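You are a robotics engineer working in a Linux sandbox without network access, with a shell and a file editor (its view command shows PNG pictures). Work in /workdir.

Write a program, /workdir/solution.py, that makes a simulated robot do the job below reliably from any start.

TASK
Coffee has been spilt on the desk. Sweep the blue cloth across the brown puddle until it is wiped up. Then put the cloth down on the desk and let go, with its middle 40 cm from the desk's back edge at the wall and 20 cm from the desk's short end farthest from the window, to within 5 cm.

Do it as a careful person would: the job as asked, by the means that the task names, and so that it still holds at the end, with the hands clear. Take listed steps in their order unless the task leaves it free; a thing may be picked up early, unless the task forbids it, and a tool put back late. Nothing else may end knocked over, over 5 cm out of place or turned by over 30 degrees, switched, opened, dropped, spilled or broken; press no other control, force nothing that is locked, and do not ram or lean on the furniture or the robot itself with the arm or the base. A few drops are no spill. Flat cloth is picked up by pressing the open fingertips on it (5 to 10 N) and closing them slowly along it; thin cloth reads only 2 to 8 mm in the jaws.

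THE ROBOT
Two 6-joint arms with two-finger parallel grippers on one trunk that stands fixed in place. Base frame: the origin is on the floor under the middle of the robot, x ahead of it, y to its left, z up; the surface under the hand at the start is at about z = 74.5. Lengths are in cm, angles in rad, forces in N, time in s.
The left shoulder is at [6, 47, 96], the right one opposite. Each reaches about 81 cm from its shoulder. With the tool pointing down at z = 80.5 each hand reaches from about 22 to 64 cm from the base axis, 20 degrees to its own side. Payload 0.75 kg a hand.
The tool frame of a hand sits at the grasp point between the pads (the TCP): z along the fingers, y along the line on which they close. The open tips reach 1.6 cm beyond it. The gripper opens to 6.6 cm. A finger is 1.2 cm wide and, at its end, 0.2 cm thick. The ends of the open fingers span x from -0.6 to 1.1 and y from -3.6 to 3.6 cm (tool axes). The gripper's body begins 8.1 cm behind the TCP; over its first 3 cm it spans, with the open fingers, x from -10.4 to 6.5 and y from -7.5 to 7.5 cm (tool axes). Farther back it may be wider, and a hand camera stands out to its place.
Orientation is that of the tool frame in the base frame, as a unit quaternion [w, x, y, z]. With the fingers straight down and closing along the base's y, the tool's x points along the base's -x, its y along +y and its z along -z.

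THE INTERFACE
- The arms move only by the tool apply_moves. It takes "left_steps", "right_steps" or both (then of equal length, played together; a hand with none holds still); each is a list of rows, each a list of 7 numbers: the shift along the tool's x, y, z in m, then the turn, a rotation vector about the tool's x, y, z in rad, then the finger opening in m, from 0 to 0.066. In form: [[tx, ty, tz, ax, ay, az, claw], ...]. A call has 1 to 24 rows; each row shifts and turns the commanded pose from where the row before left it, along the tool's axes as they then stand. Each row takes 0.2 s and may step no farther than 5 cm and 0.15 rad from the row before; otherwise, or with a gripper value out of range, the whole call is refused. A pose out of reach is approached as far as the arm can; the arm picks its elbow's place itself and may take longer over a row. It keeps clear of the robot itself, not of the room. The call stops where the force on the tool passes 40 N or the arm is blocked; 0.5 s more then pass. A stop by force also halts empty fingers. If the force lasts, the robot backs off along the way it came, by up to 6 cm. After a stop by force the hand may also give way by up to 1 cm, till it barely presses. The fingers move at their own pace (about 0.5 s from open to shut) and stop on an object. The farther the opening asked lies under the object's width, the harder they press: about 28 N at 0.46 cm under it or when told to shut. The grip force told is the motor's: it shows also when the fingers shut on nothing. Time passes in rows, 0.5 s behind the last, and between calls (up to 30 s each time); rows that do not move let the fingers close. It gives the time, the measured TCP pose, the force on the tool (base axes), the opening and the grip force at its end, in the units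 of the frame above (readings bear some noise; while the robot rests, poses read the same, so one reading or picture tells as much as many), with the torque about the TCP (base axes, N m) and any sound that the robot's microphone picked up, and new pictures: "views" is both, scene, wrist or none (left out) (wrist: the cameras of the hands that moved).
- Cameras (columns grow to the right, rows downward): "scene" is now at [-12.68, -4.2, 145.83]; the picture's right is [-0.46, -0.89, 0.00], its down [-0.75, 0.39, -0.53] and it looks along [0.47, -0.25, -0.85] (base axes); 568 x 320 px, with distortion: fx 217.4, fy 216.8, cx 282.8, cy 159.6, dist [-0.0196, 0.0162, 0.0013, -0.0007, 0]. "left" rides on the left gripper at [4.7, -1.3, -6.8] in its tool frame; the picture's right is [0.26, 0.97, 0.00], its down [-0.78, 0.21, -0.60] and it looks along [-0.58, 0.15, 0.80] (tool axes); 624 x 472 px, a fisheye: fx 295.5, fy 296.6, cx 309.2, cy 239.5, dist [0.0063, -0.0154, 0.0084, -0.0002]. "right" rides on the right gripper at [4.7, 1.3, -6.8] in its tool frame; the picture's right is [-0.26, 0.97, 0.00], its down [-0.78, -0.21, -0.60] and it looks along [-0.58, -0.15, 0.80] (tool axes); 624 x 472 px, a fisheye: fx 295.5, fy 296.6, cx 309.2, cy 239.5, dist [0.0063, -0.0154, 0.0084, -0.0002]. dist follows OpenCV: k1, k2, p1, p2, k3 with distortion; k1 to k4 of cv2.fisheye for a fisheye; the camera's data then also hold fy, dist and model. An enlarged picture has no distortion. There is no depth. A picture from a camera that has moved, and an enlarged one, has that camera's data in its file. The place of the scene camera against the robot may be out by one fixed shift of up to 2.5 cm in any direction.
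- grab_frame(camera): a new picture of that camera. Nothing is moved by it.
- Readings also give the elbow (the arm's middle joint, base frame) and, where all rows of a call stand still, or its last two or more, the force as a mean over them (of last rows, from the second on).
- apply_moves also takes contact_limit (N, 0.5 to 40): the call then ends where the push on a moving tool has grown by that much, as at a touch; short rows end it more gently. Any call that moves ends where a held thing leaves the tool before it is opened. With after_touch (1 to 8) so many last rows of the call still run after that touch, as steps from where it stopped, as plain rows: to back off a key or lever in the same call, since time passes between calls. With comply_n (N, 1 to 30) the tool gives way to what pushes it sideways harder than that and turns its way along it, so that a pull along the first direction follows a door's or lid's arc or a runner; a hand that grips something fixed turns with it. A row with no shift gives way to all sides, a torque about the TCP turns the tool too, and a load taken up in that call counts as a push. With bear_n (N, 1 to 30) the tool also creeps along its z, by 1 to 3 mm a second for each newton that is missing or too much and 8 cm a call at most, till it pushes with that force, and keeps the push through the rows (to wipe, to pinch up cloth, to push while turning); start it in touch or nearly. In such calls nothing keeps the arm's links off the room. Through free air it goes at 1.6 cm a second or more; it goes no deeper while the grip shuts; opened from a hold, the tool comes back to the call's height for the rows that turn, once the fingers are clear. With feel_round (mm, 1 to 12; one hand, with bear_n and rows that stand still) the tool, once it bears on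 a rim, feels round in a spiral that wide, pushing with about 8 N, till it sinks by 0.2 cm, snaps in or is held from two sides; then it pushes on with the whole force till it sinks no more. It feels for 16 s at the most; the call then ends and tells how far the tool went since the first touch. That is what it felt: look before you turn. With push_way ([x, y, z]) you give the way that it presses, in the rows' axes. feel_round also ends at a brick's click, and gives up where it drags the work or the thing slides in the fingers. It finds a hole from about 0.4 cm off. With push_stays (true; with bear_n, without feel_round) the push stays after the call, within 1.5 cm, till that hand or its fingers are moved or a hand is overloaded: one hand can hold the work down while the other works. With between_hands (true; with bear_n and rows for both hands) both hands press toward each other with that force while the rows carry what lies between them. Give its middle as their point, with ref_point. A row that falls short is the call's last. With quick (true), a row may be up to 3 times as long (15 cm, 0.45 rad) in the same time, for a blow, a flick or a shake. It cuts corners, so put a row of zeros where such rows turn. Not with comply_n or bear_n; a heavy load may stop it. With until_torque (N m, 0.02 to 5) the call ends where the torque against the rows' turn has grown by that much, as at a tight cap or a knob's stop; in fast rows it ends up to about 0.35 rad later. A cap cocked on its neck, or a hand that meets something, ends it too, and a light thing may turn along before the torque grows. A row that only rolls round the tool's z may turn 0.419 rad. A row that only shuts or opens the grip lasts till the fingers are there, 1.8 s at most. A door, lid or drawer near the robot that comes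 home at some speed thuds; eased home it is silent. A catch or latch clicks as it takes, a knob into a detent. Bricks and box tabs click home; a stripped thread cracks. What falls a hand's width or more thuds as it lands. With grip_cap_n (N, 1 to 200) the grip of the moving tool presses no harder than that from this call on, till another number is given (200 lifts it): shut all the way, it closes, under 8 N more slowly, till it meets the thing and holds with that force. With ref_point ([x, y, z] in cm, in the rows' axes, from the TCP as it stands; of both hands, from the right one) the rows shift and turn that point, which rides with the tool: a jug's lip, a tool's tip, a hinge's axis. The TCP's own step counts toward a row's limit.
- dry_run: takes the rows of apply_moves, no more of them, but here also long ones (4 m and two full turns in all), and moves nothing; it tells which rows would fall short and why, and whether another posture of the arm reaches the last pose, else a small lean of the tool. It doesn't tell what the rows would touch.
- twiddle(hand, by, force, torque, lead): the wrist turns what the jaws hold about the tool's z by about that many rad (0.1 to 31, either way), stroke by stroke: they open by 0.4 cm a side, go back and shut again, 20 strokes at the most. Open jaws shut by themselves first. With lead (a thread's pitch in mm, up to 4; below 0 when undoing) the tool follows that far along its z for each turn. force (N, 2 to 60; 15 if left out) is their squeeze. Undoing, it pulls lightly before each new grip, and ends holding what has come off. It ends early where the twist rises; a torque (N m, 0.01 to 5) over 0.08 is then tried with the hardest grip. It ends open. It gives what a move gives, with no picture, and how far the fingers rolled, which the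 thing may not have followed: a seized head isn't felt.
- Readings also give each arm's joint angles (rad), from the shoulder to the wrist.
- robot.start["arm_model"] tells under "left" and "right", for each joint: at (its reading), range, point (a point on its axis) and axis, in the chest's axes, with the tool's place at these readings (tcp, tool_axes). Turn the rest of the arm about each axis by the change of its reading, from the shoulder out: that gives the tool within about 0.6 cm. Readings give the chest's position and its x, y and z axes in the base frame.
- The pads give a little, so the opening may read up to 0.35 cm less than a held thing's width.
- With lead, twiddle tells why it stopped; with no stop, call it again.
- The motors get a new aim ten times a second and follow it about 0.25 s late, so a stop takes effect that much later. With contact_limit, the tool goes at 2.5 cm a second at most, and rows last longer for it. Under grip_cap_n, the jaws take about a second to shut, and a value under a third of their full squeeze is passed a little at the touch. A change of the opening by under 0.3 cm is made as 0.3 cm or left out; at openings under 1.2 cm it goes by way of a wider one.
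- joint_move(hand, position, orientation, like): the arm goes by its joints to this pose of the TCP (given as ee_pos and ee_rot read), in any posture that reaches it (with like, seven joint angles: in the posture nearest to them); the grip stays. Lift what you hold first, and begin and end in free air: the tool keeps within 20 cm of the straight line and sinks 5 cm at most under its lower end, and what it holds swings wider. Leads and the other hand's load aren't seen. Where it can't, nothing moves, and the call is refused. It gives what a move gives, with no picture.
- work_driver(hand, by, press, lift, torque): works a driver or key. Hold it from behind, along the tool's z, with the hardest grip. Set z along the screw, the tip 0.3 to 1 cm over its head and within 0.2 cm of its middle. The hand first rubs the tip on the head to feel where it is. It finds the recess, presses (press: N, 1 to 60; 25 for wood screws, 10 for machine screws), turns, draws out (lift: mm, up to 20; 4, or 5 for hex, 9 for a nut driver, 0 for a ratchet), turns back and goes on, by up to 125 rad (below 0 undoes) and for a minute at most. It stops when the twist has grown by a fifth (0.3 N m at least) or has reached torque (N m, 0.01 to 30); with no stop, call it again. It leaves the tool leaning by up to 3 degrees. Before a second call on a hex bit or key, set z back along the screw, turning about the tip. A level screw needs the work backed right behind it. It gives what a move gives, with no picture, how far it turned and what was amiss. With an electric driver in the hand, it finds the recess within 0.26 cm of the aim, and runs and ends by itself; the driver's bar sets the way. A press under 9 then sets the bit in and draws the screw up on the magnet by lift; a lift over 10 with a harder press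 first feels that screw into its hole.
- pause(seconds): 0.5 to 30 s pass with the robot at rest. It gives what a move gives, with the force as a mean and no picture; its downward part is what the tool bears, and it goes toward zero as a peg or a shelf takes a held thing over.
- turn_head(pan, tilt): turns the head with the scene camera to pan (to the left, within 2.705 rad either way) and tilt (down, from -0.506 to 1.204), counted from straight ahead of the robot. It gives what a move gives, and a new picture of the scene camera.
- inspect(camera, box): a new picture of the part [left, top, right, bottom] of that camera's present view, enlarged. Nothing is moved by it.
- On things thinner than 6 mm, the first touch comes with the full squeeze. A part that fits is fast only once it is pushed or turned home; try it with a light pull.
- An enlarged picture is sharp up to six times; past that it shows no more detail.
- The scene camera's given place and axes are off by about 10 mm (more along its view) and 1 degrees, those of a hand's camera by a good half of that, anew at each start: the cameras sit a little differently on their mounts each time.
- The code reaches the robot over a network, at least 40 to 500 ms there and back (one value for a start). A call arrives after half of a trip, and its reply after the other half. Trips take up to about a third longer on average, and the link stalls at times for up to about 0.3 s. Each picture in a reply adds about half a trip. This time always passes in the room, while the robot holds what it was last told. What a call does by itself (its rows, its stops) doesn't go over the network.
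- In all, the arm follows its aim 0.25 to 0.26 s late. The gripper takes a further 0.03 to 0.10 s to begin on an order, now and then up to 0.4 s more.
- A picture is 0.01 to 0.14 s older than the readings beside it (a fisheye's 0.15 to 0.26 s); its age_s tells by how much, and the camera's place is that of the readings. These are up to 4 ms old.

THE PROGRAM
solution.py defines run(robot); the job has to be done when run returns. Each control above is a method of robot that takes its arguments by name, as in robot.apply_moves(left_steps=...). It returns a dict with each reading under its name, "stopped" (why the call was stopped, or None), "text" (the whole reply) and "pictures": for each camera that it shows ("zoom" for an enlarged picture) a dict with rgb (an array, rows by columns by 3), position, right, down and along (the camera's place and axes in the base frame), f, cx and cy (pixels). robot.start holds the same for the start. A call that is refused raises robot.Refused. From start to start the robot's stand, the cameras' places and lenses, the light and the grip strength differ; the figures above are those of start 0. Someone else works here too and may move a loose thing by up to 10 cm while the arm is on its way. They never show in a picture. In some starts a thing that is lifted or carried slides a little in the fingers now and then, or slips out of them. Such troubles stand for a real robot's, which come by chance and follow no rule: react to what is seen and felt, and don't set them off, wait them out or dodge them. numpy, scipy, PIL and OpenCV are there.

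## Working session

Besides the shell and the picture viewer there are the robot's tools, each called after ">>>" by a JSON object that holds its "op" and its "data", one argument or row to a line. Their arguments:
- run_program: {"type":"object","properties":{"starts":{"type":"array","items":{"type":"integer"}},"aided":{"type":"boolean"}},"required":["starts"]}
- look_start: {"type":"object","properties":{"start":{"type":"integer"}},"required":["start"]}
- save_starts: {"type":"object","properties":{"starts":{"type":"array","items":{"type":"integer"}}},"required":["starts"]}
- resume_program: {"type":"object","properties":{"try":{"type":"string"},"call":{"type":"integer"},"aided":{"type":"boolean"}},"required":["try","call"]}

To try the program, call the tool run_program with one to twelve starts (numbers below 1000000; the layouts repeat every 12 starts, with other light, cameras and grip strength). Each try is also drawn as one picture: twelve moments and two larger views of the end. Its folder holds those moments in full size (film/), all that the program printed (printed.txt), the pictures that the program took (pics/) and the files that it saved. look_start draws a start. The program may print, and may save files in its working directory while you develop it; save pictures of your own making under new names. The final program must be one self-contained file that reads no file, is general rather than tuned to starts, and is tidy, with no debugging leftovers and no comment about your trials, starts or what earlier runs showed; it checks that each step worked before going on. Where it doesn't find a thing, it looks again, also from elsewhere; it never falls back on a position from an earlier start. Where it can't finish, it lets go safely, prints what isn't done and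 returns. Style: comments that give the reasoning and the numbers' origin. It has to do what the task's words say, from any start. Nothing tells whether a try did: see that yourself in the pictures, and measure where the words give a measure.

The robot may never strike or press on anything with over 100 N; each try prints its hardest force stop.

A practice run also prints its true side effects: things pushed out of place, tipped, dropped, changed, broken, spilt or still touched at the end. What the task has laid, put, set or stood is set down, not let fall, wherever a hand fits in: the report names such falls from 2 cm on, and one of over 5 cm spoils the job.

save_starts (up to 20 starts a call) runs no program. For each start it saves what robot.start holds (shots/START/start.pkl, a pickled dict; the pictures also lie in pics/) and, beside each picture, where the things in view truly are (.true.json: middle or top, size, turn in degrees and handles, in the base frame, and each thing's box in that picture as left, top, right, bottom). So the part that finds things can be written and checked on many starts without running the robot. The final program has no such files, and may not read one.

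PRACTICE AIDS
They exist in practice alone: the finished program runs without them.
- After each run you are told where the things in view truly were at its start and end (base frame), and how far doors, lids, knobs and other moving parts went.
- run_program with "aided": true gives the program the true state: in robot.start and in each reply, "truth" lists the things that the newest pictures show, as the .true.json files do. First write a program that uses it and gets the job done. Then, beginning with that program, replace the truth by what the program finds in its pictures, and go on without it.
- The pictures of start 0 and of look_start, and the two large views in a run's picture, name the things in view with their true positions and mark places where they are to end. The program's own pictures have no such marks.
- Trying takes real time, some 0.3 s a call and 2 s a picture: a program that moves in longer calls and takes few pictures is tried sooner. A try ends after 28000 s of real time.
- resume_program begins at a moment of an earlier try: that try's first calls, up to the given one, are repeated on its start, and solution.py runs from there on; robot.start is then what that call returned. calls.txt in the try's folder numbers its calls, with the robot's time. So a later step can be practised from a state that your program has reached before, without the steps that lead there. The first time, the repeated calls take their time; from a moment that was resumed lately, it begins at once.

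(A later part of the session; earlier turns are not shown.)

```bash
cd /workdir && ls . dev runs && wc -l dev/main.py && cat dev/main.py
```

```text
.:
dev
pics
runs
shots
solution.py
start0

dev:
cam.py
e1.py
e2.py
e3.py
e4.py
lib.py
m.png
main.py
mont.py
scenes.png
see.py
t1.py
t2.py
top.png
wrap.py

runs:
002_start1
003_start1
004_start0
004_start3
005_start1
005_start3
005_start5
005_start6
006_start0
006_start1
006_start10
006_start11
006_start2
006_start3
006_start4
006_start5
006_start6
006_start7
006_start8
006_start9
637 dev/main.py
"""Wipe up the coffee with the blue cloth, then lay the cloth at its place on the desk.

The work goes in rounds. Each begins with both hands parked and a look at the desk through the
head camera, and ends with the cloth let go on the desk:
  - while coffee is seen, a hand pinches up the cloth and sweeps it to and fro across the coffee;
  - once none is seen, a hand takes the cloth to the place measured from the desk's edges.
So the next look checks every step, and a slip or a cloth that somebody moved costs one round.

Lengths are in cm, in the base frame. A hand's place is that of the middle of its fingertips.
"""
import cv2
import numpy as np
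from scipy import ndimage
from scipy.optimize import least_squares
from scipy.spatial.transform import Rotation

# The task.
DESK_Z = 74.5
FROM_BACK, FROM_END, TOLERANCE = 40.0, 20.0, 5.0
WELL_PLACED = 1.5       # leaves the rest of the tolerance to the error of the measurement
MAX_ROUNDS = 14

# The robot, from its description and its arm model.
TIP = 1.6               # the fingertips lie this far beyond the TCP
HAND_LENGTH = 21.6      # from the wrist joint to the fingertips
TIP_HALF_SPAN = 3.5     # from the middle to either open fingertip
OPEN = 0.066            # m
MAX_ROWS = 24
# Upper arm and forearm span 60.6 cm. Close to that, the joints' friction reads as a force that
# nears the 40 N stop, so the wrist stays within 57 cm and the hand leans outward for the rest.
WRIST_REACH = 57.0
# The gripper's body (6.5 cm to the side, 9.7 cm above the tips) would meet the desk at 56 degrees.
MAX_LEAN = np.radians(40)
REACH = WRIST_REACH + HAND_LENGTH * np.sin(MAX_LEAN)
TRAVEL_Z = DESK_Z + 20  # above the bottles and cartons on the desk
UP = np.array([0.0, 0.0, 1.0])

# The cloth.
PINCH_FORCE = 8.0       # N, within the 5 to 10 N that flat cloth asks for
WIPE_FORCE = 3.0        # N, enough to keep the fingertips down; it is the cloth that soaks
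HELD_WIDTH = 0.07       # empty jaws read 0, jaws with cloth in them 0.2 cm or more
TRAIL = 3.0             # the middle of a drawn cloth lags about this far behind the fingers

# What the head camera maps: the desk in front of the robot, from its front edge to the wall.
MAP_LOW, MAP_HIGH = np.array([15.0, -45.0]), np.array([112.0, 48.0])
HEAD_POSES = [(0.0, 0.85), (-0.3, 0.9), (0.3, 0.8)]


class Unfinished(Exception):
    """The job can't go on."""


class Setback(Exception):
    """A step went wrong in a way that another round can mend."""


def unit(v):
    return v / max(np.linalg.norm(v), 1e-9)


def at_height(xy, z):
    return np.array([xy[0], xy[1], z], float)


# ------------------------------------------------------------------------------------ seeing

def axes_of(pic):
    return np.stack([pic["right"], pic["down"], pic["along"]], 1).astype(float)


def project(pic, points):
    """Pixels of points, and whether the picture holds them. The head camera's distortion is
    under a pixel or two and its enlarged pictures have none, so a pinhole will do."""
    x, y, z = np.moveaxis((np.asarray(points, float) - pic["position"]) @ axes_of(pic), -1, 0)
    depth = np.maximum(z, 1.0)
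    pixel = np.stack([pic["cx"] + pic["f"] * x / depth,
                      pic["cy"] + pic.get("fy", pic["f"]) * y / depth], -1)
    last = np.array(pic["rgb"].shape[1::-1]) - 1
    return pixel, (z > 1.0) & np.all((pixel >= 0) & (pixel <= last), -1)


def remount(pic, tip_over):
    """The picture with its camera tipped by two angles about its own two level axes."""
    axes = axes_of(pic)
    turn = tip_over[0] * axes[:, 0] + tip_over[1] * np.cross(UP, axes[:, 0])
    axes = Rotation.from_rotvec(turn).as_matrix() @ axes
    return dict(pic, right=axes[:, 0], down=axes[:, 1], along=axes[:, 2])


def largest(mask):
    labels, count = ndimage.label(mask)
    return labels == 1 + np.argmax(np.bincount(labels.ravel())[1:]) if count else mask


class Plan:
    """A picture redrawn as a level plane seen from straight above, with +x up and +y left.

    Colours are told by log ratios of the channels, which shadow and exposure hardly change:
                 warm = ln(R/B)   red = ln(R/G)
      wood        0.7 to 1.1      0.3 to 0.4
      coffee        about 1.5      about 0.7
      cloth        about -0.5     about -0.3   (both go toward 0 where it is wet or stained)
      wall, robot   0 to 0.3       0 to 0.1
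    """

    def __init__(self, pic, low, high, cell, z=DESK_Z):
        self.cell = cell
        self.xy = np.stack(np.meshgrid(np.arange(high[0], low[0], -cell),
                                       np.arange(high[1], low[1], -cell), indexing="ij"), -1)
        pixel, self.seen = project(pic, np.dstack([self.xy, np.full(self.xy.shape[:2], z)]))
        self.rgb = cv2.remap(np.ascontiguousarray(pic["rgb"]), pixel.astype(np.float32), None,
                             cv2.INTER_LINEAR, borderMode=cv2.BORDER_REPLICATE)
        self.log = np.log(cv2.GaussianBlur(self.rgb.astype(np.float32), (0, 0), 0.8) + 4)
        self.warm = self.log[..., 0] - self.log[..., 2]
        self.red = self.log[..., 0] - self.log[..., 1]
        # Yellow things have warm/red over 5 and red things about 1; wood and coffee lie between.
        self.brown = (self.seen & (self.warm > 0.5)
                      & (self.warm < 4.2 * self.red) & (self.warm > 1.6 * self.red))
        self.blue = self.seen & (self.warm < -0.2)

    def area(self, mask):
        return mask.sum() * self.cell ** 2

    def cells(self, length):
        return max(1, round(length / self.cell))

    def grow(self, mask, by):
        if not mask.any():
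            return mask
        return ndimage.distance_transform_edt(~mask) * self.cell <= by

    def sample(self, values, xy):
        """Values of this plan's cells at other places; 0 outside the plan."""
        index = (self.xy[0, 0] - np.asarray(xy, float)) / self.cell
        flat = ndimage.map_coordinates(values.astype(np.float32), index.reshape(-1, 2).T, order=1)
        return flat.reshape(index.shape[:-1])


def mount_error(one, other):
    """How the head camera is tipped on its mount, from two pictures at different pans.

    A degree of pitch stretches the 40 cm to the back edge by nearly 2 cm. The error turns with
    the head, so only with the right angles do the two plans of the desk differ by a mere shift.
    """
    plans = [Plan(pic, MAP_LOW, MAP_HIGH, 0.25) for pic in (one, other)]
    greys = [plan.log.mean(-1) for plan in plans]
    a, b = (np.clip(128 + 400 * (g - cv2.GaussianBlur(g, (0, 0), 8)), 0, 255).astype(np.uint8)
            for g in greys)
    usable = ~plans[0].grow(~(plans[0].seen & plans[1].seen), 4) & plans[0].grow(plans[0].brown, 1)
    first = cv2.goodFeaturesToTrack(a, 400, 0.003, 10, mask=usable.astype(np.uint8), blockSize=9)
    if first is None:
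        return None
    second, found, _ = cv2.calcOpticalFlowPyrLK(a, b, first, None, winSize=(25, 25))
    back, found_back, _ = cv2.calcOpticalFlowPyrLK(b, a, second, None, winSize=(25, 25))
    good = ((found & found_back)[:, 0] > 0) & (np.linalg.norm(back - first, axis=-1)[:, 0] < 0.5)
    if good.sum() < 60:
        return None

    def on_desk(pic, cells, tip_over):
        xy = plans[0].xy[0, 0] - plans[0].cell * cells[good, 0, ::-1]
        rays = (np.c_[xy, np.full(len(xy), DESK_Z)] - pic["position"]) @ axes_of(pic)
        rays = rays @ axes_of(remount(pic, tip_over)).T
        return pic["position"][:2] + rays[:, :2] * (DESK_Z - pic["position"][2]) / rays[:, 2:]

    def misfit(v):
        # Things that stand up from the desk shift along y with the pan, so y counts for less.
        gap = on_desk(one, first, v[:2]) - on_desk(other, second, v[:2]) - v[2:]
        return (gap / [0.08, 0.15]).ravel()

    rough = least_squares(misfit, np.zeros(4), loss="soft_l1", x_scale=[0.01, 0.01, 1, 1]).x
    tip_over = least_squares(misfit, rough, loss="cauchy", x_scale=[0.01, 0.01, 1, 1]).x[:2]
    return tip_over if np.abs(tip_over).max() < np.radians(4) else None


def find_edge(plan, wood, axis):
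    """The straight edge that bounds the wood toward +x (axis 0) or +y (axis 1), as (normal,
    offset), or None. Things in front hide parts of it, so the line with most support wins."""
    xy, seen = plan.xy, plan.seen
    if axis == 1:
        xy, seen, wood = xy.swapaxes(0, 1), seen.T, wood.T
    lines = np.flatnonzero(wood.any(0))
    outermost = wood.argmax(0)[lines]
    inside_view = (outermost > 4) & seen[np.maximum(outermost - 4, 0), lines]
    points = xy[outermost, lines][inside_view]
    if len(points) < plan.cells(25):
        return None
    along, across = points[:, 1 - axis], points[:, axis]
    best = np.zeros(len(points), bool)
    for slope in np.linspace(-0.4, 0.4, 81):
        offsets = across - slope * along
        agree = np.abs(offsets[:, None] - offsets) < 0.4
        if agree.sum(1).max() > best.sum():
            best = agree[agree.sum(1).argmax()]
    if best.sum() < plan.cells(25):
        return None
    slope, offset = np.polyfit(along[best], across[best], 1)
    normal = np.array([1, -slope] if axis == 0 else [-slope, 1]) / np.hypot(1, slope)
    return normal, offset / np.hypot(1, slope)


class Survey:
    """The desk as one picture shows it: its edges, the goal, the cloth and the free room."""

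    def __init__(self, pic):
        plan = self.plan = Plan(pic, MAP_LOW, MAP_HIGH, 0.25)
        self.goal = self.middle = None
        self.wood = largest(ndimage.binary_opening(plan.brown, iterations=2))
        # The robot faces the wall with the window to its right: the short end is the left one.
        back, end = find_edge(plan, self.wood, 0), find_edge(plan, self.wood, 1)
        if back is None or end is None or abs(back[0] @ end[0]) > 0.08:
            return
        self.goal = np.linalg.solve([back[0], end[0]], [back[1] - FROM_BACK, end[1] - FROM_END])
        self.desk = (plan.xy @ back[0] < back[1]) & (plan.xy @ end[0] < end[1])

        # Wet parts of the cloth are grey: take all that is neither brown nor black near the blue.
        blue = ndimage.binary_opening(plan.blue, iterations=2)
        blue &= plan.grow(largest(plan.grow(blue, 2)), 0.1)
        bright = plan.log[..., 1] > np.median(plan.log[self.wood][:, 1]) - 0.85
        grey = self.desk & plan.seen & bright & (plan.warm < 0.35) & (plan.red < 0.1)
        grey = ndimage.binary_opening(grey & plan.grow(blue, 12), iterations=2)
        cloth = ndimage.binary_propagation(blue, mask=blue | grey)
        self.cloth = ndimage.binary_fill_holes(ndimage.binary_closing(cloth, iterations=3))
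        if plan.area(self.cloth) < 40:
            return
        self.middle = plan.xy[self.cloth].mean(0)
        free = ndimage.binary_closing(self.wood | plan.grow(self.cloth, 1), iterations=2)
        self.room = ndimage.distance_transform_edt(free & self.desk) * plan.cell

    def room_at(self, xy):
        """Distance to the nearest thing on the desk, or to its edge."""
        return float(self.plan.sample(self.room, xy))

    def find_puddle(self):
        """Places of the largest dark brown patch that lies amid bare wood, or None."""
        plan = self.plan
        wood_log = np.median(plan.log[self.wood], 0)
        dark = (plan.brown & (plan.log[..., 1] < wood_log[1] - 0.35)
                & (plan.red > wood_log[0] - wood_log[1] + 0.13))
        labels, count = ndimage.label(ndimage.binary_opening(dark, iterations=2))
        patches = sorted((labels == i + 1 for i in range(count)), key=np.sum, reverse=True)
        for patch in patches:
            rim = plan.grow(patch, 2) & ~plan.grow(patch, 1)
            if plan.area(patch) > 4 and (self.wood | plan.grow(self.cloth, 1))[rim].mean() > 0.9:
                return plan.xy[patch]
        return None

    def cloth_moved(self, later):
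        """Whether a later plan, in which a hand may hide much, shows the cloth elsewhere."""
        plan = self.plan
        bared = later.brown & ~plan.grow(~self.cloth, 1)
        covered = later.blue & self.wood & ~plan.grow(self.cloth, 1)
        return plan.area(ndimage.binary_opening(bared | covered, iterations=2)) > 15


def find_traces(close, survey, zone):
    """Places within the zone where coffee is left, from a close plan of that part of the desk.

    The grain runs along the desk, so a median along y gives the clean wood's colour. Coffee takes
    more of the green than of the red; a shadow takes both alike.
    """
    bare = survey.plan.sample(survey.room, close.xy) > 1.0
    bare &= survey.plan.sample(survey.plan.grow(survey.cloth, 1.5), close.xy) < 0.5
    bare &= close.seen
    near = close.grow(bare & (np.linalg.norm(close.xy - zone[0], axis=-1) < zone[1]), 0.1)
    excess = []
    for values in (-close.log[..., 1], close.red):
        values = ndimage.gaussian_filter(values, 0.2 / close.cell)
        padded = np.pad(np.where(bare, values, np.nan), ((0, 0), (close.cells(8),) * 2), constant_values=np.nan)
        windows = np.lib.stride_tricks.sliding_window_view(padded, 2 * close.cells(8) + 1, 1)[..., ::4]
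        clean = np.zeros_like(values)
        clean[bare] = np.nanmedian(windows[bare | False], -1) if False else np.nanmedian(windows[bare], -1)
        excess.append(np.where(bare, values - clean, 0))
    stained = near & (excess[0] > 0.09) & (excess[1] > 0.015)
    stained = ndimage.binary_opening(stained, iterations=close.cells(0.25))
    return close.xy[stained] if close.area(stained) > 0.3 else None


class Eye:
    """The head camera, with its mount's errors taken out."""

    def __init__(self, robot):
        self.robot = robot
        self.tip_over = np.zeros(2)
        self.shift = np.zeros(3)
        self.head = self.wide = None

    def corrected(self, pic):
        pic = remount(pic, self.tip_over)
        return dict(pic, position=np.asarray(pic["position"], float) + self.shift)

    def turn(self, head):
        if head != self.head:
            self.wide = self.robot.turn_head(pan=head[0], tilt=head[1])["pictures"]["scene"]
            self.head = head

    def picture(self, low=MAP_LOW, high=MAP_HIGH, z=DESK_Z):
        """A new, enlarged picture of a level rectangle."""
        corners = [[x, y, z] for x in (low[0], high[0]) for y in (low[1], high[1])]
        pixel, _ = project(self.corrected(self.wide), corners)
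        pixel = np.clip(pixel, 0, np.array(self.wide["rgb"].shape[1::-1]) - 1)
        box = [int(v) for v in (*np.floor(pixel.min(0)), *np.ceil(pixel.max(0)))]
        return self.corrected(self.robot.inspect(camera="scene", box=box)["pictures"]["zoom"])

    def calibrate(self):
        for pans in ((-0.55, 0.45), (-0.4, 0.3)):
            pictures = []
            for pan in pans:
                self.turn((pan, HEAD_POSES[0][1]))
                pictures.append(self.picture())
            tip_over = mount_error(*pictures)
            if tip_over is not None:
                self.tip_over = tip_over
                return
        print("The head camera's tilt could not be checked; going by its given data.")

    def survey(self):
        """Map the desk; if the edges or the cloth aren't found, look again from other sides."""
        for head in HEAD_POSES:
            self.turn(head)
            survey = Survey(self.picture())
            if survey.middle is not None:
                return survey
        raise Unfinished("the desk's edges can't be seen" if survey.goal is None
                         else "the cloth can't be seen on the desk")

    def sight(self, tip):
        """Shift the camera so that it sees shut, upright fingertips where the arm reads them."""
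        low, high = tip[:2] - 10, tip[:2] + 10
        pic = self.picture(low, high, tip[2])
        plan = Plan(pic, low, high, 0.1, tip[2])
        brightness = plan.log.max(-1)
        fingers = largest(ndimage.binary_opening(brightness < np.percentile(brightness, 80) - 0.7))
        if not fingers.any():
            return False
        # Upright fingers point, in the plan, at the spot under the camera.
        points = plan.xy[fingers]
        toward = points @ unit(pic["position"][:2] - tip[:2])
        offset = tip[:2] - points[toward > toward.max() - 0.3].mean(0)
        if np.linalg.norm(offset) > 7:      # more than the camera's stated errors add up to
            return False
        self.shift[:2] += offset
        return True


# ------------------------------------------------------------------------------------ moving

def orientation(heading, lean):
    """Tool axes for fingers that close across the heading and lean along it from straight down."""
    out = np.array([np.cos(heading), np.sin(heading), 0.0])
    y, z = np.cross(UP, out), np.sin(lean) * out - np.cos(lean) * UP
    return np.stack([np.cross(y, z), y, z], 1)


class Arm:
    def __init__(self, robot, side):
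        self.robot, self.side = robot, side
        start = self.reading = robot.start
        self.shoulder = np.add(start["arm_model"][side]["point"][1], start["chest position"])[:2]
        self.grip = OPEN if self.width > 3 else 0.0
        self.parked = False

    @property
    def axes(self):
        w, x, y, z = self.reading[self.side + "_ee_rot"]
        return Rotation.from_quat([x, y, z, w]).as_matrix()

    @property
    def tip(self):
        return np.asarray(self.reading[self.side + "_ee_pos"], float) + TIP * self.axes[:, 2]

    @property
    def width(self):
        return self.reading[self.side + "_grip_width"]

    @property
    def roll(self):
        """How far the line between the fingertips reads out of level."""
        return np.arcsin(self.axes[2, 1])

    def distance(self, xy):
        return np.linalg.norm(np.asarray(xy)[..., :2] - self.shoulder, axis=-1)

    def within_reach(self, xy):
        return self.shoulder + unit(xy - self.shoulder) * min(self.distance(xy), REACH)

    def stance(self, xy, z):
        """The pose that puts the fingertips at a place, or nearest to it, with the least lean."""
        xy = self.within_reach(np.asarray(xy, float)[:2])
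        out = xy - self.shoulder
        lean = np.arcsin(max(0.0, self.distance(xy) - WRIST_REACH) / HAND_LENGTH)
        return at_height(xy, z), orientation(np.arctan2(out[1], out[0]), lean)

    def rows(self, poses, step):
        """Rows that take the fingertips in straight lines through the poses."""
        tip, axes, rows = self.tip, self.axes, []
        for next_tip, next_axes in poses:
            turn = Rotation.from_matrix(axes.T @ next_axes).as_rotvec()
            count = int(max(np.linalg.norm(next_tip - tip) / step, np.linalg.norm(turn) / 0.1)) + 1
            shift, small_turn = (next_tip - tip) / count, Rotation.from_rotvec(turn / count)
            for _ in range(count):
                turned = axes @ small_turn.as_matrix()
                tcp_shift = shift - TIP * (turned[:, 2] - axes[:, 2])
                rows.append([*(axes.T @ tcp_shift / 100), *(turn / count), self.grip])
                axes = turned
            tip = next_tip
        return rows

    def still(self, count):
        return [[0, 0, 0, 0, 0, 0, self.grip]] * count

    def play(self, rows, force=None):
        """Run the rows, with a force bearing straight down all the while."""
        self.parked = False
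        for first in range(0, len(rows), MAX_ROWS):
            call = {self.side + "_steps": np.array(rows[first:first + MAX_ROWS], float).tolist()}
            if force:
                call.update(bear_n=force, push_way=(self.axes.T @ -UP).tolist())
            self.reading = self.robot.apply_moves(**call)
            if self.reading["stopped"]:
                raise Setback(f"the {self.side} arm {self.reading['stopped']}")

    def go(self, *poses, step=3.0, force=None):
        self.play(self.rows(poses, step), force)

    def rise(self, z):
        if self.tip[2] < z - 1:
            self.go((at_height(self.tip, z), self.axes))

    def park(self):
        """Stand high in front of the shoulder, where the arm hides nothing of the work."""
        if not self.parked:
            self.rise(TRAVEL_Z)
            spot = self.shoulder + [24, -5 * np.sign(self.shoulder[1])]
            self.go((at_height(spot, DESK_Z + 29), orientation(0, 0)), step=3.5)
            self.parked = True

    def press(self, force):
        """Bring the fingertips down on what lies under them. The arm rests up to 1 cm off its
        command, so plain rows stop short of the desk and the rest is done by feel."""
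        if self.tip[2] > DESK_Z + 3:
            self.go((at_height(self.tip, DESK_Z + 2), self.axes), step=1.5)
        for _ in range(4):
            before = self.tip[2]
            self.play(self.still(5), force)
            if before - self.tip[2] < 0.1 and self.tip[2] < DESK_Z + 1.8:
                return
        raise Setback(f"the {self.side} fingertips did not come to rest on the desk")

    def rock(self, roll):
        axis = unit(np.cross(self.axes[:, 1], UP))
        axes = Rotation.from_rotvec(axis * (roll - self.roll)).as_matrix() @ self.axes
        self.play(self.rows([(self.tip, axes)], 1.0) + self.still(3), PINCH_FORCE)

    def level(self):
        """Make both open fingertips bear. The hand truly lies some degrees from where it is read,
        and at two degrees one tip alone drags the cloth along instead of raising a fold. Rocked
        from side to side, the hand's height traces a V whose point is the true level."""
        rolls, heights = [self.roll], [self.tip[2]]
        for roll in np.radians([5, 10, -5, -10]):
            self.rock(roll)
            rolls.append(self.roll)
            heights.append(self.tip[2])
        rolls, heights = np.array(rolls), np.array(heights)

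        def misfit(point):
            # The arm's other errors add a steady slope to the V, which the line takes up.
            rest = heights - TIP_HALF_SPAN * np.abs(np.sin(rolls - point))
            return np.std(rest - np.polyval(np.polyfit(rolls, rest, 1), rolls))

        level = min(np.radians(np.arange(-7.5, 7.5, 0.1)), key=misfit)
        for _ in range(3):
            self.rock(level)
            if abs(self.roll - level) < np.radians(0.3):
                break

    def pinch(self):
        """Close the bearing fingertips slowly, 2 cm a second, so that a fold rises between them."""
        self.grip = 0.0
        widths = [*np.linspace(OPEN, 0, 17)[1:], 0, 0, 0]
        self.play([[0, 0, 0, 0, 0, 0, width] for width in widths], PINCH_FORCE)
        self.check_hold()

    def check_hold(self):
        if self.width < HELD_WIDTH:
            raise Setback(f"the {self.side} jaws hold no cloth")

    def let_go(self):
        """Open the fingers, down on the desk if they are shut, and draw them out of the fold."""
        if self.grip < OPEN:
            if self.width >= HELD_WIDTH or self.tip[2] < DESK_Z + 3:
                self.press(WIPE_FORCE)
            self.grip = OPEN
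            self.play([[0, 0, 0, 0, 0, 0, width] for width in np.linspace(0.015, OPEN, 6)])
        if self.tip[2] < DESK_Z + 6:
            self.go((self.tip - 7 * self.axes[:, 2], self.axes), step=1.5)


# ------------------------------------------------------------------------------------ the job

class Job:
    def __init__(self, robot):
        self.eye = Eye(robot)
        self.arms = [Arm(robot, "left"), Arm(robot, "right")]
        self.zone = None        # middle and radius of the part of the desk that coffee may reach
        self.wiped = self.placed = False

    def look(self):
        for arm in self.arms:
            arm.let_go()
            arm.park()
        return self.eye.survey()

    def sight_hand(self, survey):
        """Tie the camera to the arms, by showing it shut fingertips a little over the cloth."""
        arm = min(self.arms, key=lambda arm: arm.distance(survey.middle))
        spot = arm.shoulder + unit(survey.middle - arm.shoulder) * min(arm.distance(survey.middle), WRIST_REACH - 2)
        arm.grip = 0.0
        for height in (6, 9):
            arm.go((at_height(spot, TRAVEL_Z), orientation(0, 0)),
                   (at_height(spot, DESK_Z + height), orientation(0, 0)))
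            if self.eye.sight(arm.tip):
                return
        print("The fingertips were not made out; going by the head camera's given place.")

    def find_coffee(self, survey):
        if self.zone is None:
            for head in HEAD_POSES:
                puddle = survey.find_puddle()
                if puddle is not None:
                    middle = puddle.mean(0)
                    self.zone = middle, np.linalg.norm(puddle - middle, axis=1).max() + 12
                    break
            else:
                raise Unfinished("no puddle")
        low, high = self.zone[0] - self.zone[1] - 2, self.zone[0] + self.zone[1] + 2
        close = Plan(self.eye.picture(low, high), low, high, 0.125)
        puddle = survey.find_puddle()
        traces = find_traces(close, survey, self.zone)
        return puddle if puddle is not None else traces

    def grip_point(self, arm, survey):
        """The cloth's middle, or up to 4 cm nearer to the shoulder if that spares the hand a lean."""
        inset = survey.plan.sample(ndimage.distance_transform_edt(survey.cloth) * survey.plan.cell, survey.middle)
        nearer = np.clip(arm.distance(survey.middle) - WRIST_REACH, 0, np.clip(inset - 5, 0, 4))
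        return survey.middle + nearer * unit(arm.shoulder - survey.middle)

    def take(self, arm, survey, spot):
        arm.go(arm.stance(spot, TRAVEL_Z), arm.stance(spot, DESK_Z + 5))
        self.expect_cloth(survey)
        arm.go(arm.stance(spot, DESK_Z + 2), step=1.5)
        arm.press(PINCH_FORCE)
        arm.level()
        self.expect_cloth(survey)
        arm.pinch()

    def expect_cloth(self, survey):
        if survey.cloth_moved(Plan(self.eye.picture(), MAP_LOW, MAP_HIGH, survey.plan.cell)):
            raise Setback("the cloth no longer lies where it was seen")

    def strokes(self, survey, coffee):
        """Turning points of sweeps across the coffee."""
        middle = (coffee.min(0) + coffee.max(0)) / 2
        ahead = unit(middle - survey.middle)
        aside = np.array([-ahead[1], ahead[0]])
        length = np.abs((coffee - middle) @ ahead).max()
        width = np.abs((coffee - middle) @ aside).max()
        lanes = np.linspace(-1, 1, 3) * max(width - 1, 2)
        points = []
        for lane in (lanes[1], lanes[0], lanes[2], lanes[1]):
            centre = middle + lane * aside
            for way in (ahead, -ahead):
                over = 5.0
                while over > 0 and survey.room_at(centre + (length + over) * way) < 9:
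                    over -= 0.5
                points.append(centre + (length + over) * way)
        return np.array(points)

    def wipe(self, survey, coffee):
        strokes = self.strokes(survey, coffee)
        able = [arm for arm in self.arms if arm.distance(self.grip_point(arm, survey)) <= REACH]
        if not able:
            raise Unfinished("the cloth lies out of reach")
        arm = min(able, key=lambda arm: max(arm.distance(strokes).max(), arm.distance(self.grip_point(arm, survey))))
        spot = self.grip_point(arm, survey)
        print(f"Wiping with the {arm.side} hand.")
        self.take(arm, survey, spot)
        rest = self.zone[0] + 19 * unit(survey.middle - self.zone[0])
        for point in [*strokes, rest]:
            arm.go(arm.stance(point, arm.tip[2]), step=1.2, force=WIPE_FORCE)
            arm.check_hold()

    def place(self, survey):
        able = [arm for arm in self.arms if arm.distance(self.grip_point(arm, survey)) <= REACH]
        if not able:
            raise Unfinished("the cloth lies out of reach")
        arm = min(able, key=lambda arm: arm.distance(survey.goal))
        spot = self.grip_point(arm, survey)
        way = survey.goal - survey.middle
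        target = spot + way + unit(way) * min(TRAIL, 0.4 * np.linalg.norm(way))
        print(f"Moving the cloth by {np.linalg.norm(way):.1f} cm with the {arm.side} hand.")
        self.take(arm, survey, spot)
        arm.go(arm.stance(spot, DESK_Z + 3.5), step=1.0)
        arm.check_hold()
        arm.go(arm.stance(target, DESK_Z + 2.5), step=1.2)
        arm.check_hold()
        arm.press(WIPE_FORCE)

    def work(self):
        for arm in self.arms:
            arm.park()
        self.eye.calibrate()
        self.sight_hand(self.eye.survey())
        for _ in range(MAX_ROUNDS):
            try:
                survey = self.look()
                coffee = self.find_coffee(survey)
                off = np.linalg.norm(survey.goal - survey.middle)
                print("SURVEY cloth", survey.middle, "goal", survey.goal, "coffee", None if coffee is None else (len(coffee), coffee.min(0), coffee.max(0)), self.eye.shift, np.degrees(self.eye.tip_over))
                self.wiped, self.placed = coffee is None, off < TOLERANCE
                if not self.wiped:
                    self.wipe(survey, coffee)
                elif off > WELL_PLACED:
                    self.place(survey)
                else:
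                    print(f"Done: no coffee is seen, and the cloth lies {off:.1f} cm from its place.")
                    return
            except Setback as setback:
                print(f"Looking again, as {setback}.")
        raise Unfinished("too many rounds")


def run(robot):
    job = Job(robot)
    try:
        job.work()
    except Unfinished as trouble:
        print("Not done:", trouble)
```

```bash
cd /workdir && cat dev/wrap.py dev/t2.py dev/cam.py dev/mont.py
```

```text
# ---- development only: log every call
_run = run
class _Log:
    def __init__(s, r): s._r = r
    def __getattr__(s, n):
        f = getattr(s._r, n)
        if n != 'apply_moves': return f
        def g(**k):
            o = f(**k); h = 'left' if 'left_steps' in k else 'right'
            w, x, y, z = o[h+'_ee_rot']; R = Rotation.from_quat([x, y, z, w]).as_matrix()
            t = np.array(o[h+'_ee_pos']) + 1.6*R[:, 2]
            c = [q for q in (o.get('truth') or []) if 'cloth' in q['name']]
            s._f.write(f"t={o['time_s']} {h[0]} n={len(k[h+'_steps'])} b={k.get('bear_n')} tip={t.round(2)} roll={np.degrees(np.arcsin(R[2,1])):.2f} lean={np.degrees(np.arccos(-R[2,2])):.0f} F={o[h+'_ft_force']} w={o[h+'_grip_width']} g={o[h+'_finger_force']} {o['stopped'] or ''} " + (f"C={c[0]['centre']} top={c[0]['top_z']} open={c[0]['lies_open']}" if c else '') + '\n'); s._f.flush()
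            return o
        return g
def run(robot):
    np.set_printoptions(precision=2, suppress=True)
    r = _Log(robot); r._f = open('log.txt', 'w')
    _run(r)
from main import *
from cam import load,save
import glob
np.set_printoptions(precision=2,suppress=True)
E=[]
for s in range(12):
    pics=[load(f) for f in sorted(glob.glob(f'../runs/006_start{s}/pics/*zoom.png'))]
    for p in pics: p['position']=np.array(p['position'])
    o=np.array([[0,0],[5,10],[5,5]][s%3])
    t=mount_error(pics[0],pics[1]); S=Survey(remount(pics[2],t)); p=S.find_puddle()
    e=S.goal-S.middle-[20.7,.2]; E.append(e)
    print(s,np.degrees(t),'cloth',S.middle-o-[35.3,4.8],'rel',e,'puddle',p.mean(0)-S.middle,len(p)/16,'room',S.room_at(p.mean(0)),S.room_at(S.goal))
print(np.mean(E,0),np.std(E,0))
import numpy as np, cv2, json, pickle
def project(p, P):
    P=np.asarray(P,float); d=P-np.asarray(p['position'])
    x=d@np.asarray(p['right']); y=d@np.asarray(p['down']); z=d@np.asarray(p['along'])
    fy=p.get('fy',p['f']); k=p.get('dist'); 
    if p.get('model')=='fisheye':
        r=np.hypot(x,y)+1e-9; th=np.arctan2(r,z)
        td=th*(1+k[0]*th**2+k[1]*th**4+k[2]*th**6+k[3]*th**8)
        u=x/r*td; v=y/r*td; ok=th<1.3
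    else:
        ok=z>1e-3; z=np.where(ok,z,1); u=x/z; v=y/z
        if k is not None:
            r2=u*u+v*v; ok=ok&(r2<4); g=1+k[0]*r2+k[1]*r2**2+k[4]*r2**3
            u,v=u*g+2*k[2]*u*v+k[3]*(r2+2*u*u), v*g+k[2]*(r2+2*v*v)+2*k[3]*u*v
    return np.stack([p['cx']+p['f']*u,p['cy']+fy*v],-1),ok
def top(p,x0=10,x1=110,y0=-50,y1=50,res=0.2,z=74.5):
    xs=np.arange(x1,x0,-res); ys=np.arange(y1,y0,-res)
    X,Y=np.meshgrid(xs,ys,indexing='ij')
    uv,ok=project(p,np.stack([X,Y,np.full_like(X,z)],-1))
    uv[~ok]=-10
    return cv2.remap(np.ascontiguousarray(p['rgb']),uv[...,0].astype('f4'),uv[...,1].astype('f4'),cv2.INTER_LINEAR)
def grid(im,x0=10,x1=110,y0=-50,y1=50,res=0.2,step=10):
    im=im.copy()
    for x in range(int(x0),int(x1)+1):
        if x%step==0:
            r=int(round((x1-x)/res)); cv2.line(im,(0,r),(im.shape[1],r),(0,255,0),1); cv2.putText(im,str(x),(2,r-2),0,.4,(255,255,0),1)
    for y in range(int(y0),int(y1)+1):
        if y%step==0:
            c=int(round((y1-y)/res)); cv2.line(im,(c,0),(c,im.shape[0]),(0,255,0),1); cv2.putText(im,str(y),(c+2,12),0,.4,(255,255,0),1)
    return im
def load(png):
    p=json.load(open(png[:-4]+'.json')); p['rgb']=cv2.imread(png)[...,::-1].copy(); return p
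def save(n,im): cv2.imwrite(n,np.ascontiguousarray(im[...,::-1]))
import sys,cv2,numpy as np
out=sys.argv[1]; n=int(sys.argv[2]); sc=float(sys.argv[3])
ims=[]
for f in sys.argv[4:]:
    m=cv2.imread(f); m=cv2.resize(m,None,fx=sc,fy=sc,interpolation=cv2.INTER_AREA if sc<1 else cv2.INTER_CUBIC); cv2.putText(m,'/'.join(f.split('/')[-3:]).replace('/pics','')[-32:],(4,14),0,.45,(0,255,0),1); ims.append(m)
H=max(m.shape[0] for m in ims); W=max(m.shape[1] for m in ims)
ims=[cv2.copyMakeBorder(m,0,H-m.shape[0],0,W-m.shape[1],0) for m in ims]
while len(ims)%n: ims.append(np.zeros_like(ims[0]))
cv2.imwrite(out,np.vstack([np.hstack(ims[i:i+n]) for i in range(0,len(ims),n)]))
```

```bash
cd /workdir && cat dev/main.py dev/wrap.py > solution.py && python3 -c "import solution" && echo ok
```

```text
ok
```

>>> {"op": "run_program", "data": {
  "starts": [0,1],
  "aided": true
}}

```text
start 0: the program ran to its end; ended at 287 s after 146 calls; force stops 0; side effects: none; picture: runs/007_start0/film.png
truly, at the start (base frame, cm): cleaning cloth middle [35.3, 4.8, 74.6], its own corners [[23.4, 12.9, 74.6], [26.9, -6.5, 74.6], [46.5, -3.0, 74.6], [43.0, 16.4, 74.6]], 100% lying open; desk end top [55.0, -13.5, 74.5], turned -90.0 degrees; pliers middle [44.7, -36.7, 75.3], turned -28.0 degrees; lid middle [32.5, -49.0, 85.3], turned -80.0 degrees; alcohol bottle middle [32.5, -49.0, 80.1], turned -80.0 degrees; paint brush middle [22.0, -41.0, 75.3], turned -82.0 degrees; open valve carton middle [64.4, -41.4, 81.0], turned -79.0 degrees; torch middle [72.0, -27.0, 76.7], turned -69.0 degrees; open valve carton middle [62.4, -49.1, 81.0], turned -104.0 degrees; steel parts dish middle [46.0, -56.0, 76.6], turned -90.0 degrees; glass beaker middle [28.0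, -59.5, 80.0], turned -90.0 degrees
truly, at the end (base frame, cm): cleaning cloth middle [55.2, 4.7, 75.2], its own corners [[45.1, 12.1, 74.6], [50.6, -3.7, 74.6], [63.2, -1.6, 74.9], [60.8, 10.2, 74.6]], 49% lying open; desk end top [55.0, -13.5, 74.5], turned -90.0 degrees; lid middle [32.5, -49.0, 85.3], turned -80.0 degrees; alcohol bottle middle [32.5, -49.0, 80.1], turned -80.0 degrees; paint brush middle [22.0, -41.0, 75.3], turned -82.0 degrees; glass beaker middle [28.0, -59.5, 80.0], turned -90.0 degrees; pliers middle [44.8, -36.9, 75.3], turned -22.0 degrees; spare power valve middle [23.0, -68.0, 81.7], turned -90.0 degrees; steel parts dish middle [46.0, -56.0, 76.6], turned -90.0 degrees; valve tester switch middle [36.4, -70.0, 82.3], turned to -12.0 degrees (shut -12.0, open 12.0); spare rectifier valve middle [23.0, -74.0, 81.5], turned -90.0 degrees; open valve carton middle [62.4, -49.1, 81.0], turned -104.0 degrees; valve type knob middle [36.1, -78.0, 82.9], turned to -0.0 degrees (shut -50.0, open 100.0); open valve carton middle [64.4, -41.4, 81.0], turned -79.0 degrees; old capacitor middle [60.3, -56.0, 75.4], turned -95.0 degrees
truly, parts that move: valve tester switch turns from -12 (shut) to 12 (open) degrees: -12 at the start, -12 to -12 on the way, -12 at the end; valve type knob turns from -50 (shut) to 100 (open) degrees: -0 at the start, -0 to -0 on the way, -0 at the end
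SURVEY cloth [36.13  4.98] goal [56.94  5.38] coffee (686, array([ 37.75, -16.25]), array([44.25, -7.75])) [ 0.73 -1.96  0.  ] [-0.13  0.28]
Wiping with the right hand.
SURVEY cloth [36.6   7.87] goal [57.    5.37] coffee (109, array([ 40.11, -28.99]), array([ 42.74, -27.99])) [ 0.73 -1.96  0.  ] [-0.13  0.28]
Wiping with the right hand.
SURVEY cloth [36.21  7.99] goal [56.99  5.37] coffee None [ 0.73 -1.96  0.  ] [-0.13  0.28]
Moving the cloth by 20.9 cm with the left hand.
Looking again, as the left arm stopped in row 15 (left hand): the held thing left the tool; the commanded pose is now the measured one.
SURVEY cloth [36.61  7.92] goal [56.95  5.37] coffee None [ 0.73 -1.96  0.  ] [-0.13  0.28]
Moving the cloth by 20.5 cm with the left hand.
SURVEY cloth [58.94  5.22] goal [56.96  5.38] coffee None [ 0.73 -1.96  0.  ] [-0.13  0.28]
Moving the cloth by 2.0 cm with the left hand.
SURVEY cloth [55.66  5.48] goal [56.99  5.38] coffee None [ 0.73 -1.96  0.  ] [-0.13  0.28]
Done: no coffee is seen, and the cloth lies 1.3 cm from its place.

start 1: the program ran to its end; ended at 933 s after 391 calls; force stops 0; side effects: rag is still touched; picture: runs/007_start1/film.png
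truly, at the start (base frame, cm): cleaning cloth middle [40.3, 14.8, 74.6], its own corners [[28.4, 22.9, 74.6], [32.0, 3.5, 74.6], [51.5, 7.0, 74.6], [48.0, 26.4, 74.6]], 100% lying open; desk end top [60.0, -3.5, 74.5], turned -90.0 degrees; paint brush middle [27.0, -31.0, 75.3], turned -82.0 degrees; lid middle [37.5, -39.0, 85.3], turned -80.0 degrees; pliers middle [49.7, -26.7, 75.3], turned -28.0 degrees; alcohol bottle middle [37.5, -39.0, 80.1], turned -80.0 degrees
truly, at the end (base frame, cm): cleaning cloth middle [57.5, 12.2, 75.9], its own corners [[62.3, 7.0, 75.4], [58.0, 7.7, 74.7], [62.1, 10.1, 74.6], [51.1, 17.0, 74.6]], 15% lying open; desk end top [60.0, -3.5, 74.5], turned -90.0 degrees; lid middle [37.5, -39.0, 85.3], turned -80.0 degrees; alcohol bottle middle [37.5, -39.0, 80.1], turned -80.0 degrees; glass beaker middle [33.0, -49.5, 80.0], turned -90.0 degrees; flat screwdriver middle [85.0, 0.0, 76.0], turned 0.0 degrees; spare power valve middle [28.0, -58.0, 81.7], turned -90.0 degrees; parts bin middle [86.0, 21.0, 80.7], turned -86.0 degrees; valve tester switch middle [41.4, -60.0, 82.3], turned to -12.0 degrees (shut -12.0, open 12.0); paint brush middle [27.0, -31.0, 75.3], turned -82.0 degrees; spare rectifier valve middle [28.0, -64.0, 81.5], turned -90.0 degrees; torch middle [77.0, -17.0, 76.7], turned -69.0 degrees; valve type knob middle [41.1, -68.0, 82.9], turned to -0.0 degrees (shut -50.0, open 100.0); steel parts dish middle [51.0, -46.0, 76.6], turned -90.0 degrees; pliers middle [49.8, -26.9, 75.3], turned -23.0 degrees; valve rack middle [26.5, -70.0, 75.6], turned -90.0 degrees
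truly, parts that move: valve tester switch turns from -12 (shut) to 12 (open) degrees: -12 at the start, -12 to -12 on the way, -12 at the end; valve type knob turns from -50 (shut) to 100 (open) degrees: -0 at the start, -0 to -0 on the way, -0 at the end
SURVEY cloth [41.14 14.78] goal [62.24 15.13] coffee (696, array([42.5, -6.5]), array([49.,  2.])) [ 2.63 -0.12  0.  ] [0.18 0.32]
Wiping with the right hand.
SURVEY cloth [39.74 13.81] goal [62.26 15.14] coffee (121, array([ 39.43, -19.36]), array([47.55,  4.39])) [ 2.63 -0.12  0.  ] [0.18 0.32]
Wiping with the right hand.
SURVEY cloth [39.46 13.07] goal [62.26 15.14] coffee (75, array([ 39.3 , -19.36]), array([47.43,  4.52])) [ 2.63 -0.12  0.  ] [0.18 0.32]
Wiping with the right hand.
SURVEY cloth [38.74 13.16] goal [62.24 15.15] coffee None [ 2.63 -0.12  0.  ] [0.18 0.32]
Moving the cloth by 23.6 cm with the left hand.
SURVEY cloth [66.47 16.17] goal [62.25 15.15] coffee None [ 2.63 -0.12  0.  ] [0.18 0.32]
Moving the cloth by 4.3 cm with the left hand.
SURVEY cloth [60.75 16.14] goal [62.26 15.14] coffee (26, array([ 45.93, -19.36]), array([ 47.43, -18.73])) [ 2.63 -0.12  0.  ] [0.18 0.32]
Wiping with the left hand.
Looking again, as the left arm stopped in row 13 (left hand): the held thing left the tool; the commanded pose is now the measured one.
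SURVEY cloth [61.07 16.09] goal [62.25 15.14] coffee (36, array([ 45.93, -19.36]), array([ 47.43, -18.48])) [ 2.63 -0.12  0.  ] [0.18 0.32]
Wiping with the left hand.
SURVEY cloth [56.08 11.89] goal [62.23 15.14] coffee None [ 2.63 -0.12  0.  ] [0.18 0.32]
Moving the cloth by 7.0 cm with the left hand.
SURVEY cloth [64.62 17.76] goal [62.26 15.15] coffee None [ 2.63 -0.12  0.  ] [0.18 0.32]
Moving the cloth by 3.5 cm with the left hand.
SURVEY cloth [61.64 15.32] goal [62.35 15.14] coffee (31, array([ 45.93, -19.36]), array([ 47.43, -18.61])) [ 2.63 -0.12  0.  ] [0.18 0.32]
Wiping with the left hand.
SURVEY cloth [56.79 10.83] goal [62.35 15.14] coffee None [ 2.63 -0.12  0.  ] [0.18 0.32]
Moving the cloth by 7.0 cm with the left hand.
SURVEY cloth [65.04 17.41] goal [62.22 15.14] coffee None [ 2.63 -0.12  0.  ] [0.18 0.32]
Moving the cloth by 3.6 cm with the left hand.
SURVEY cloth [61.37 15.67] goal [62.27 15.14] coffee (31, array([ 45.93, -19.36]), array([ 47.43, -18.61])) [ 2.63 -0.12  0.  ] [0.18 0.32]
Wiping with the left hand.
SURVEY cloth [57.55 11.78] goal [62.23 15.15] coffee (100, array([ 45.93, -19.36]), array([57.43,  7.27])) [ 2.63 -0.12  0.  ] [0.18 0.32]
Wiping with the left hand.
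Not done: too many rounds
```

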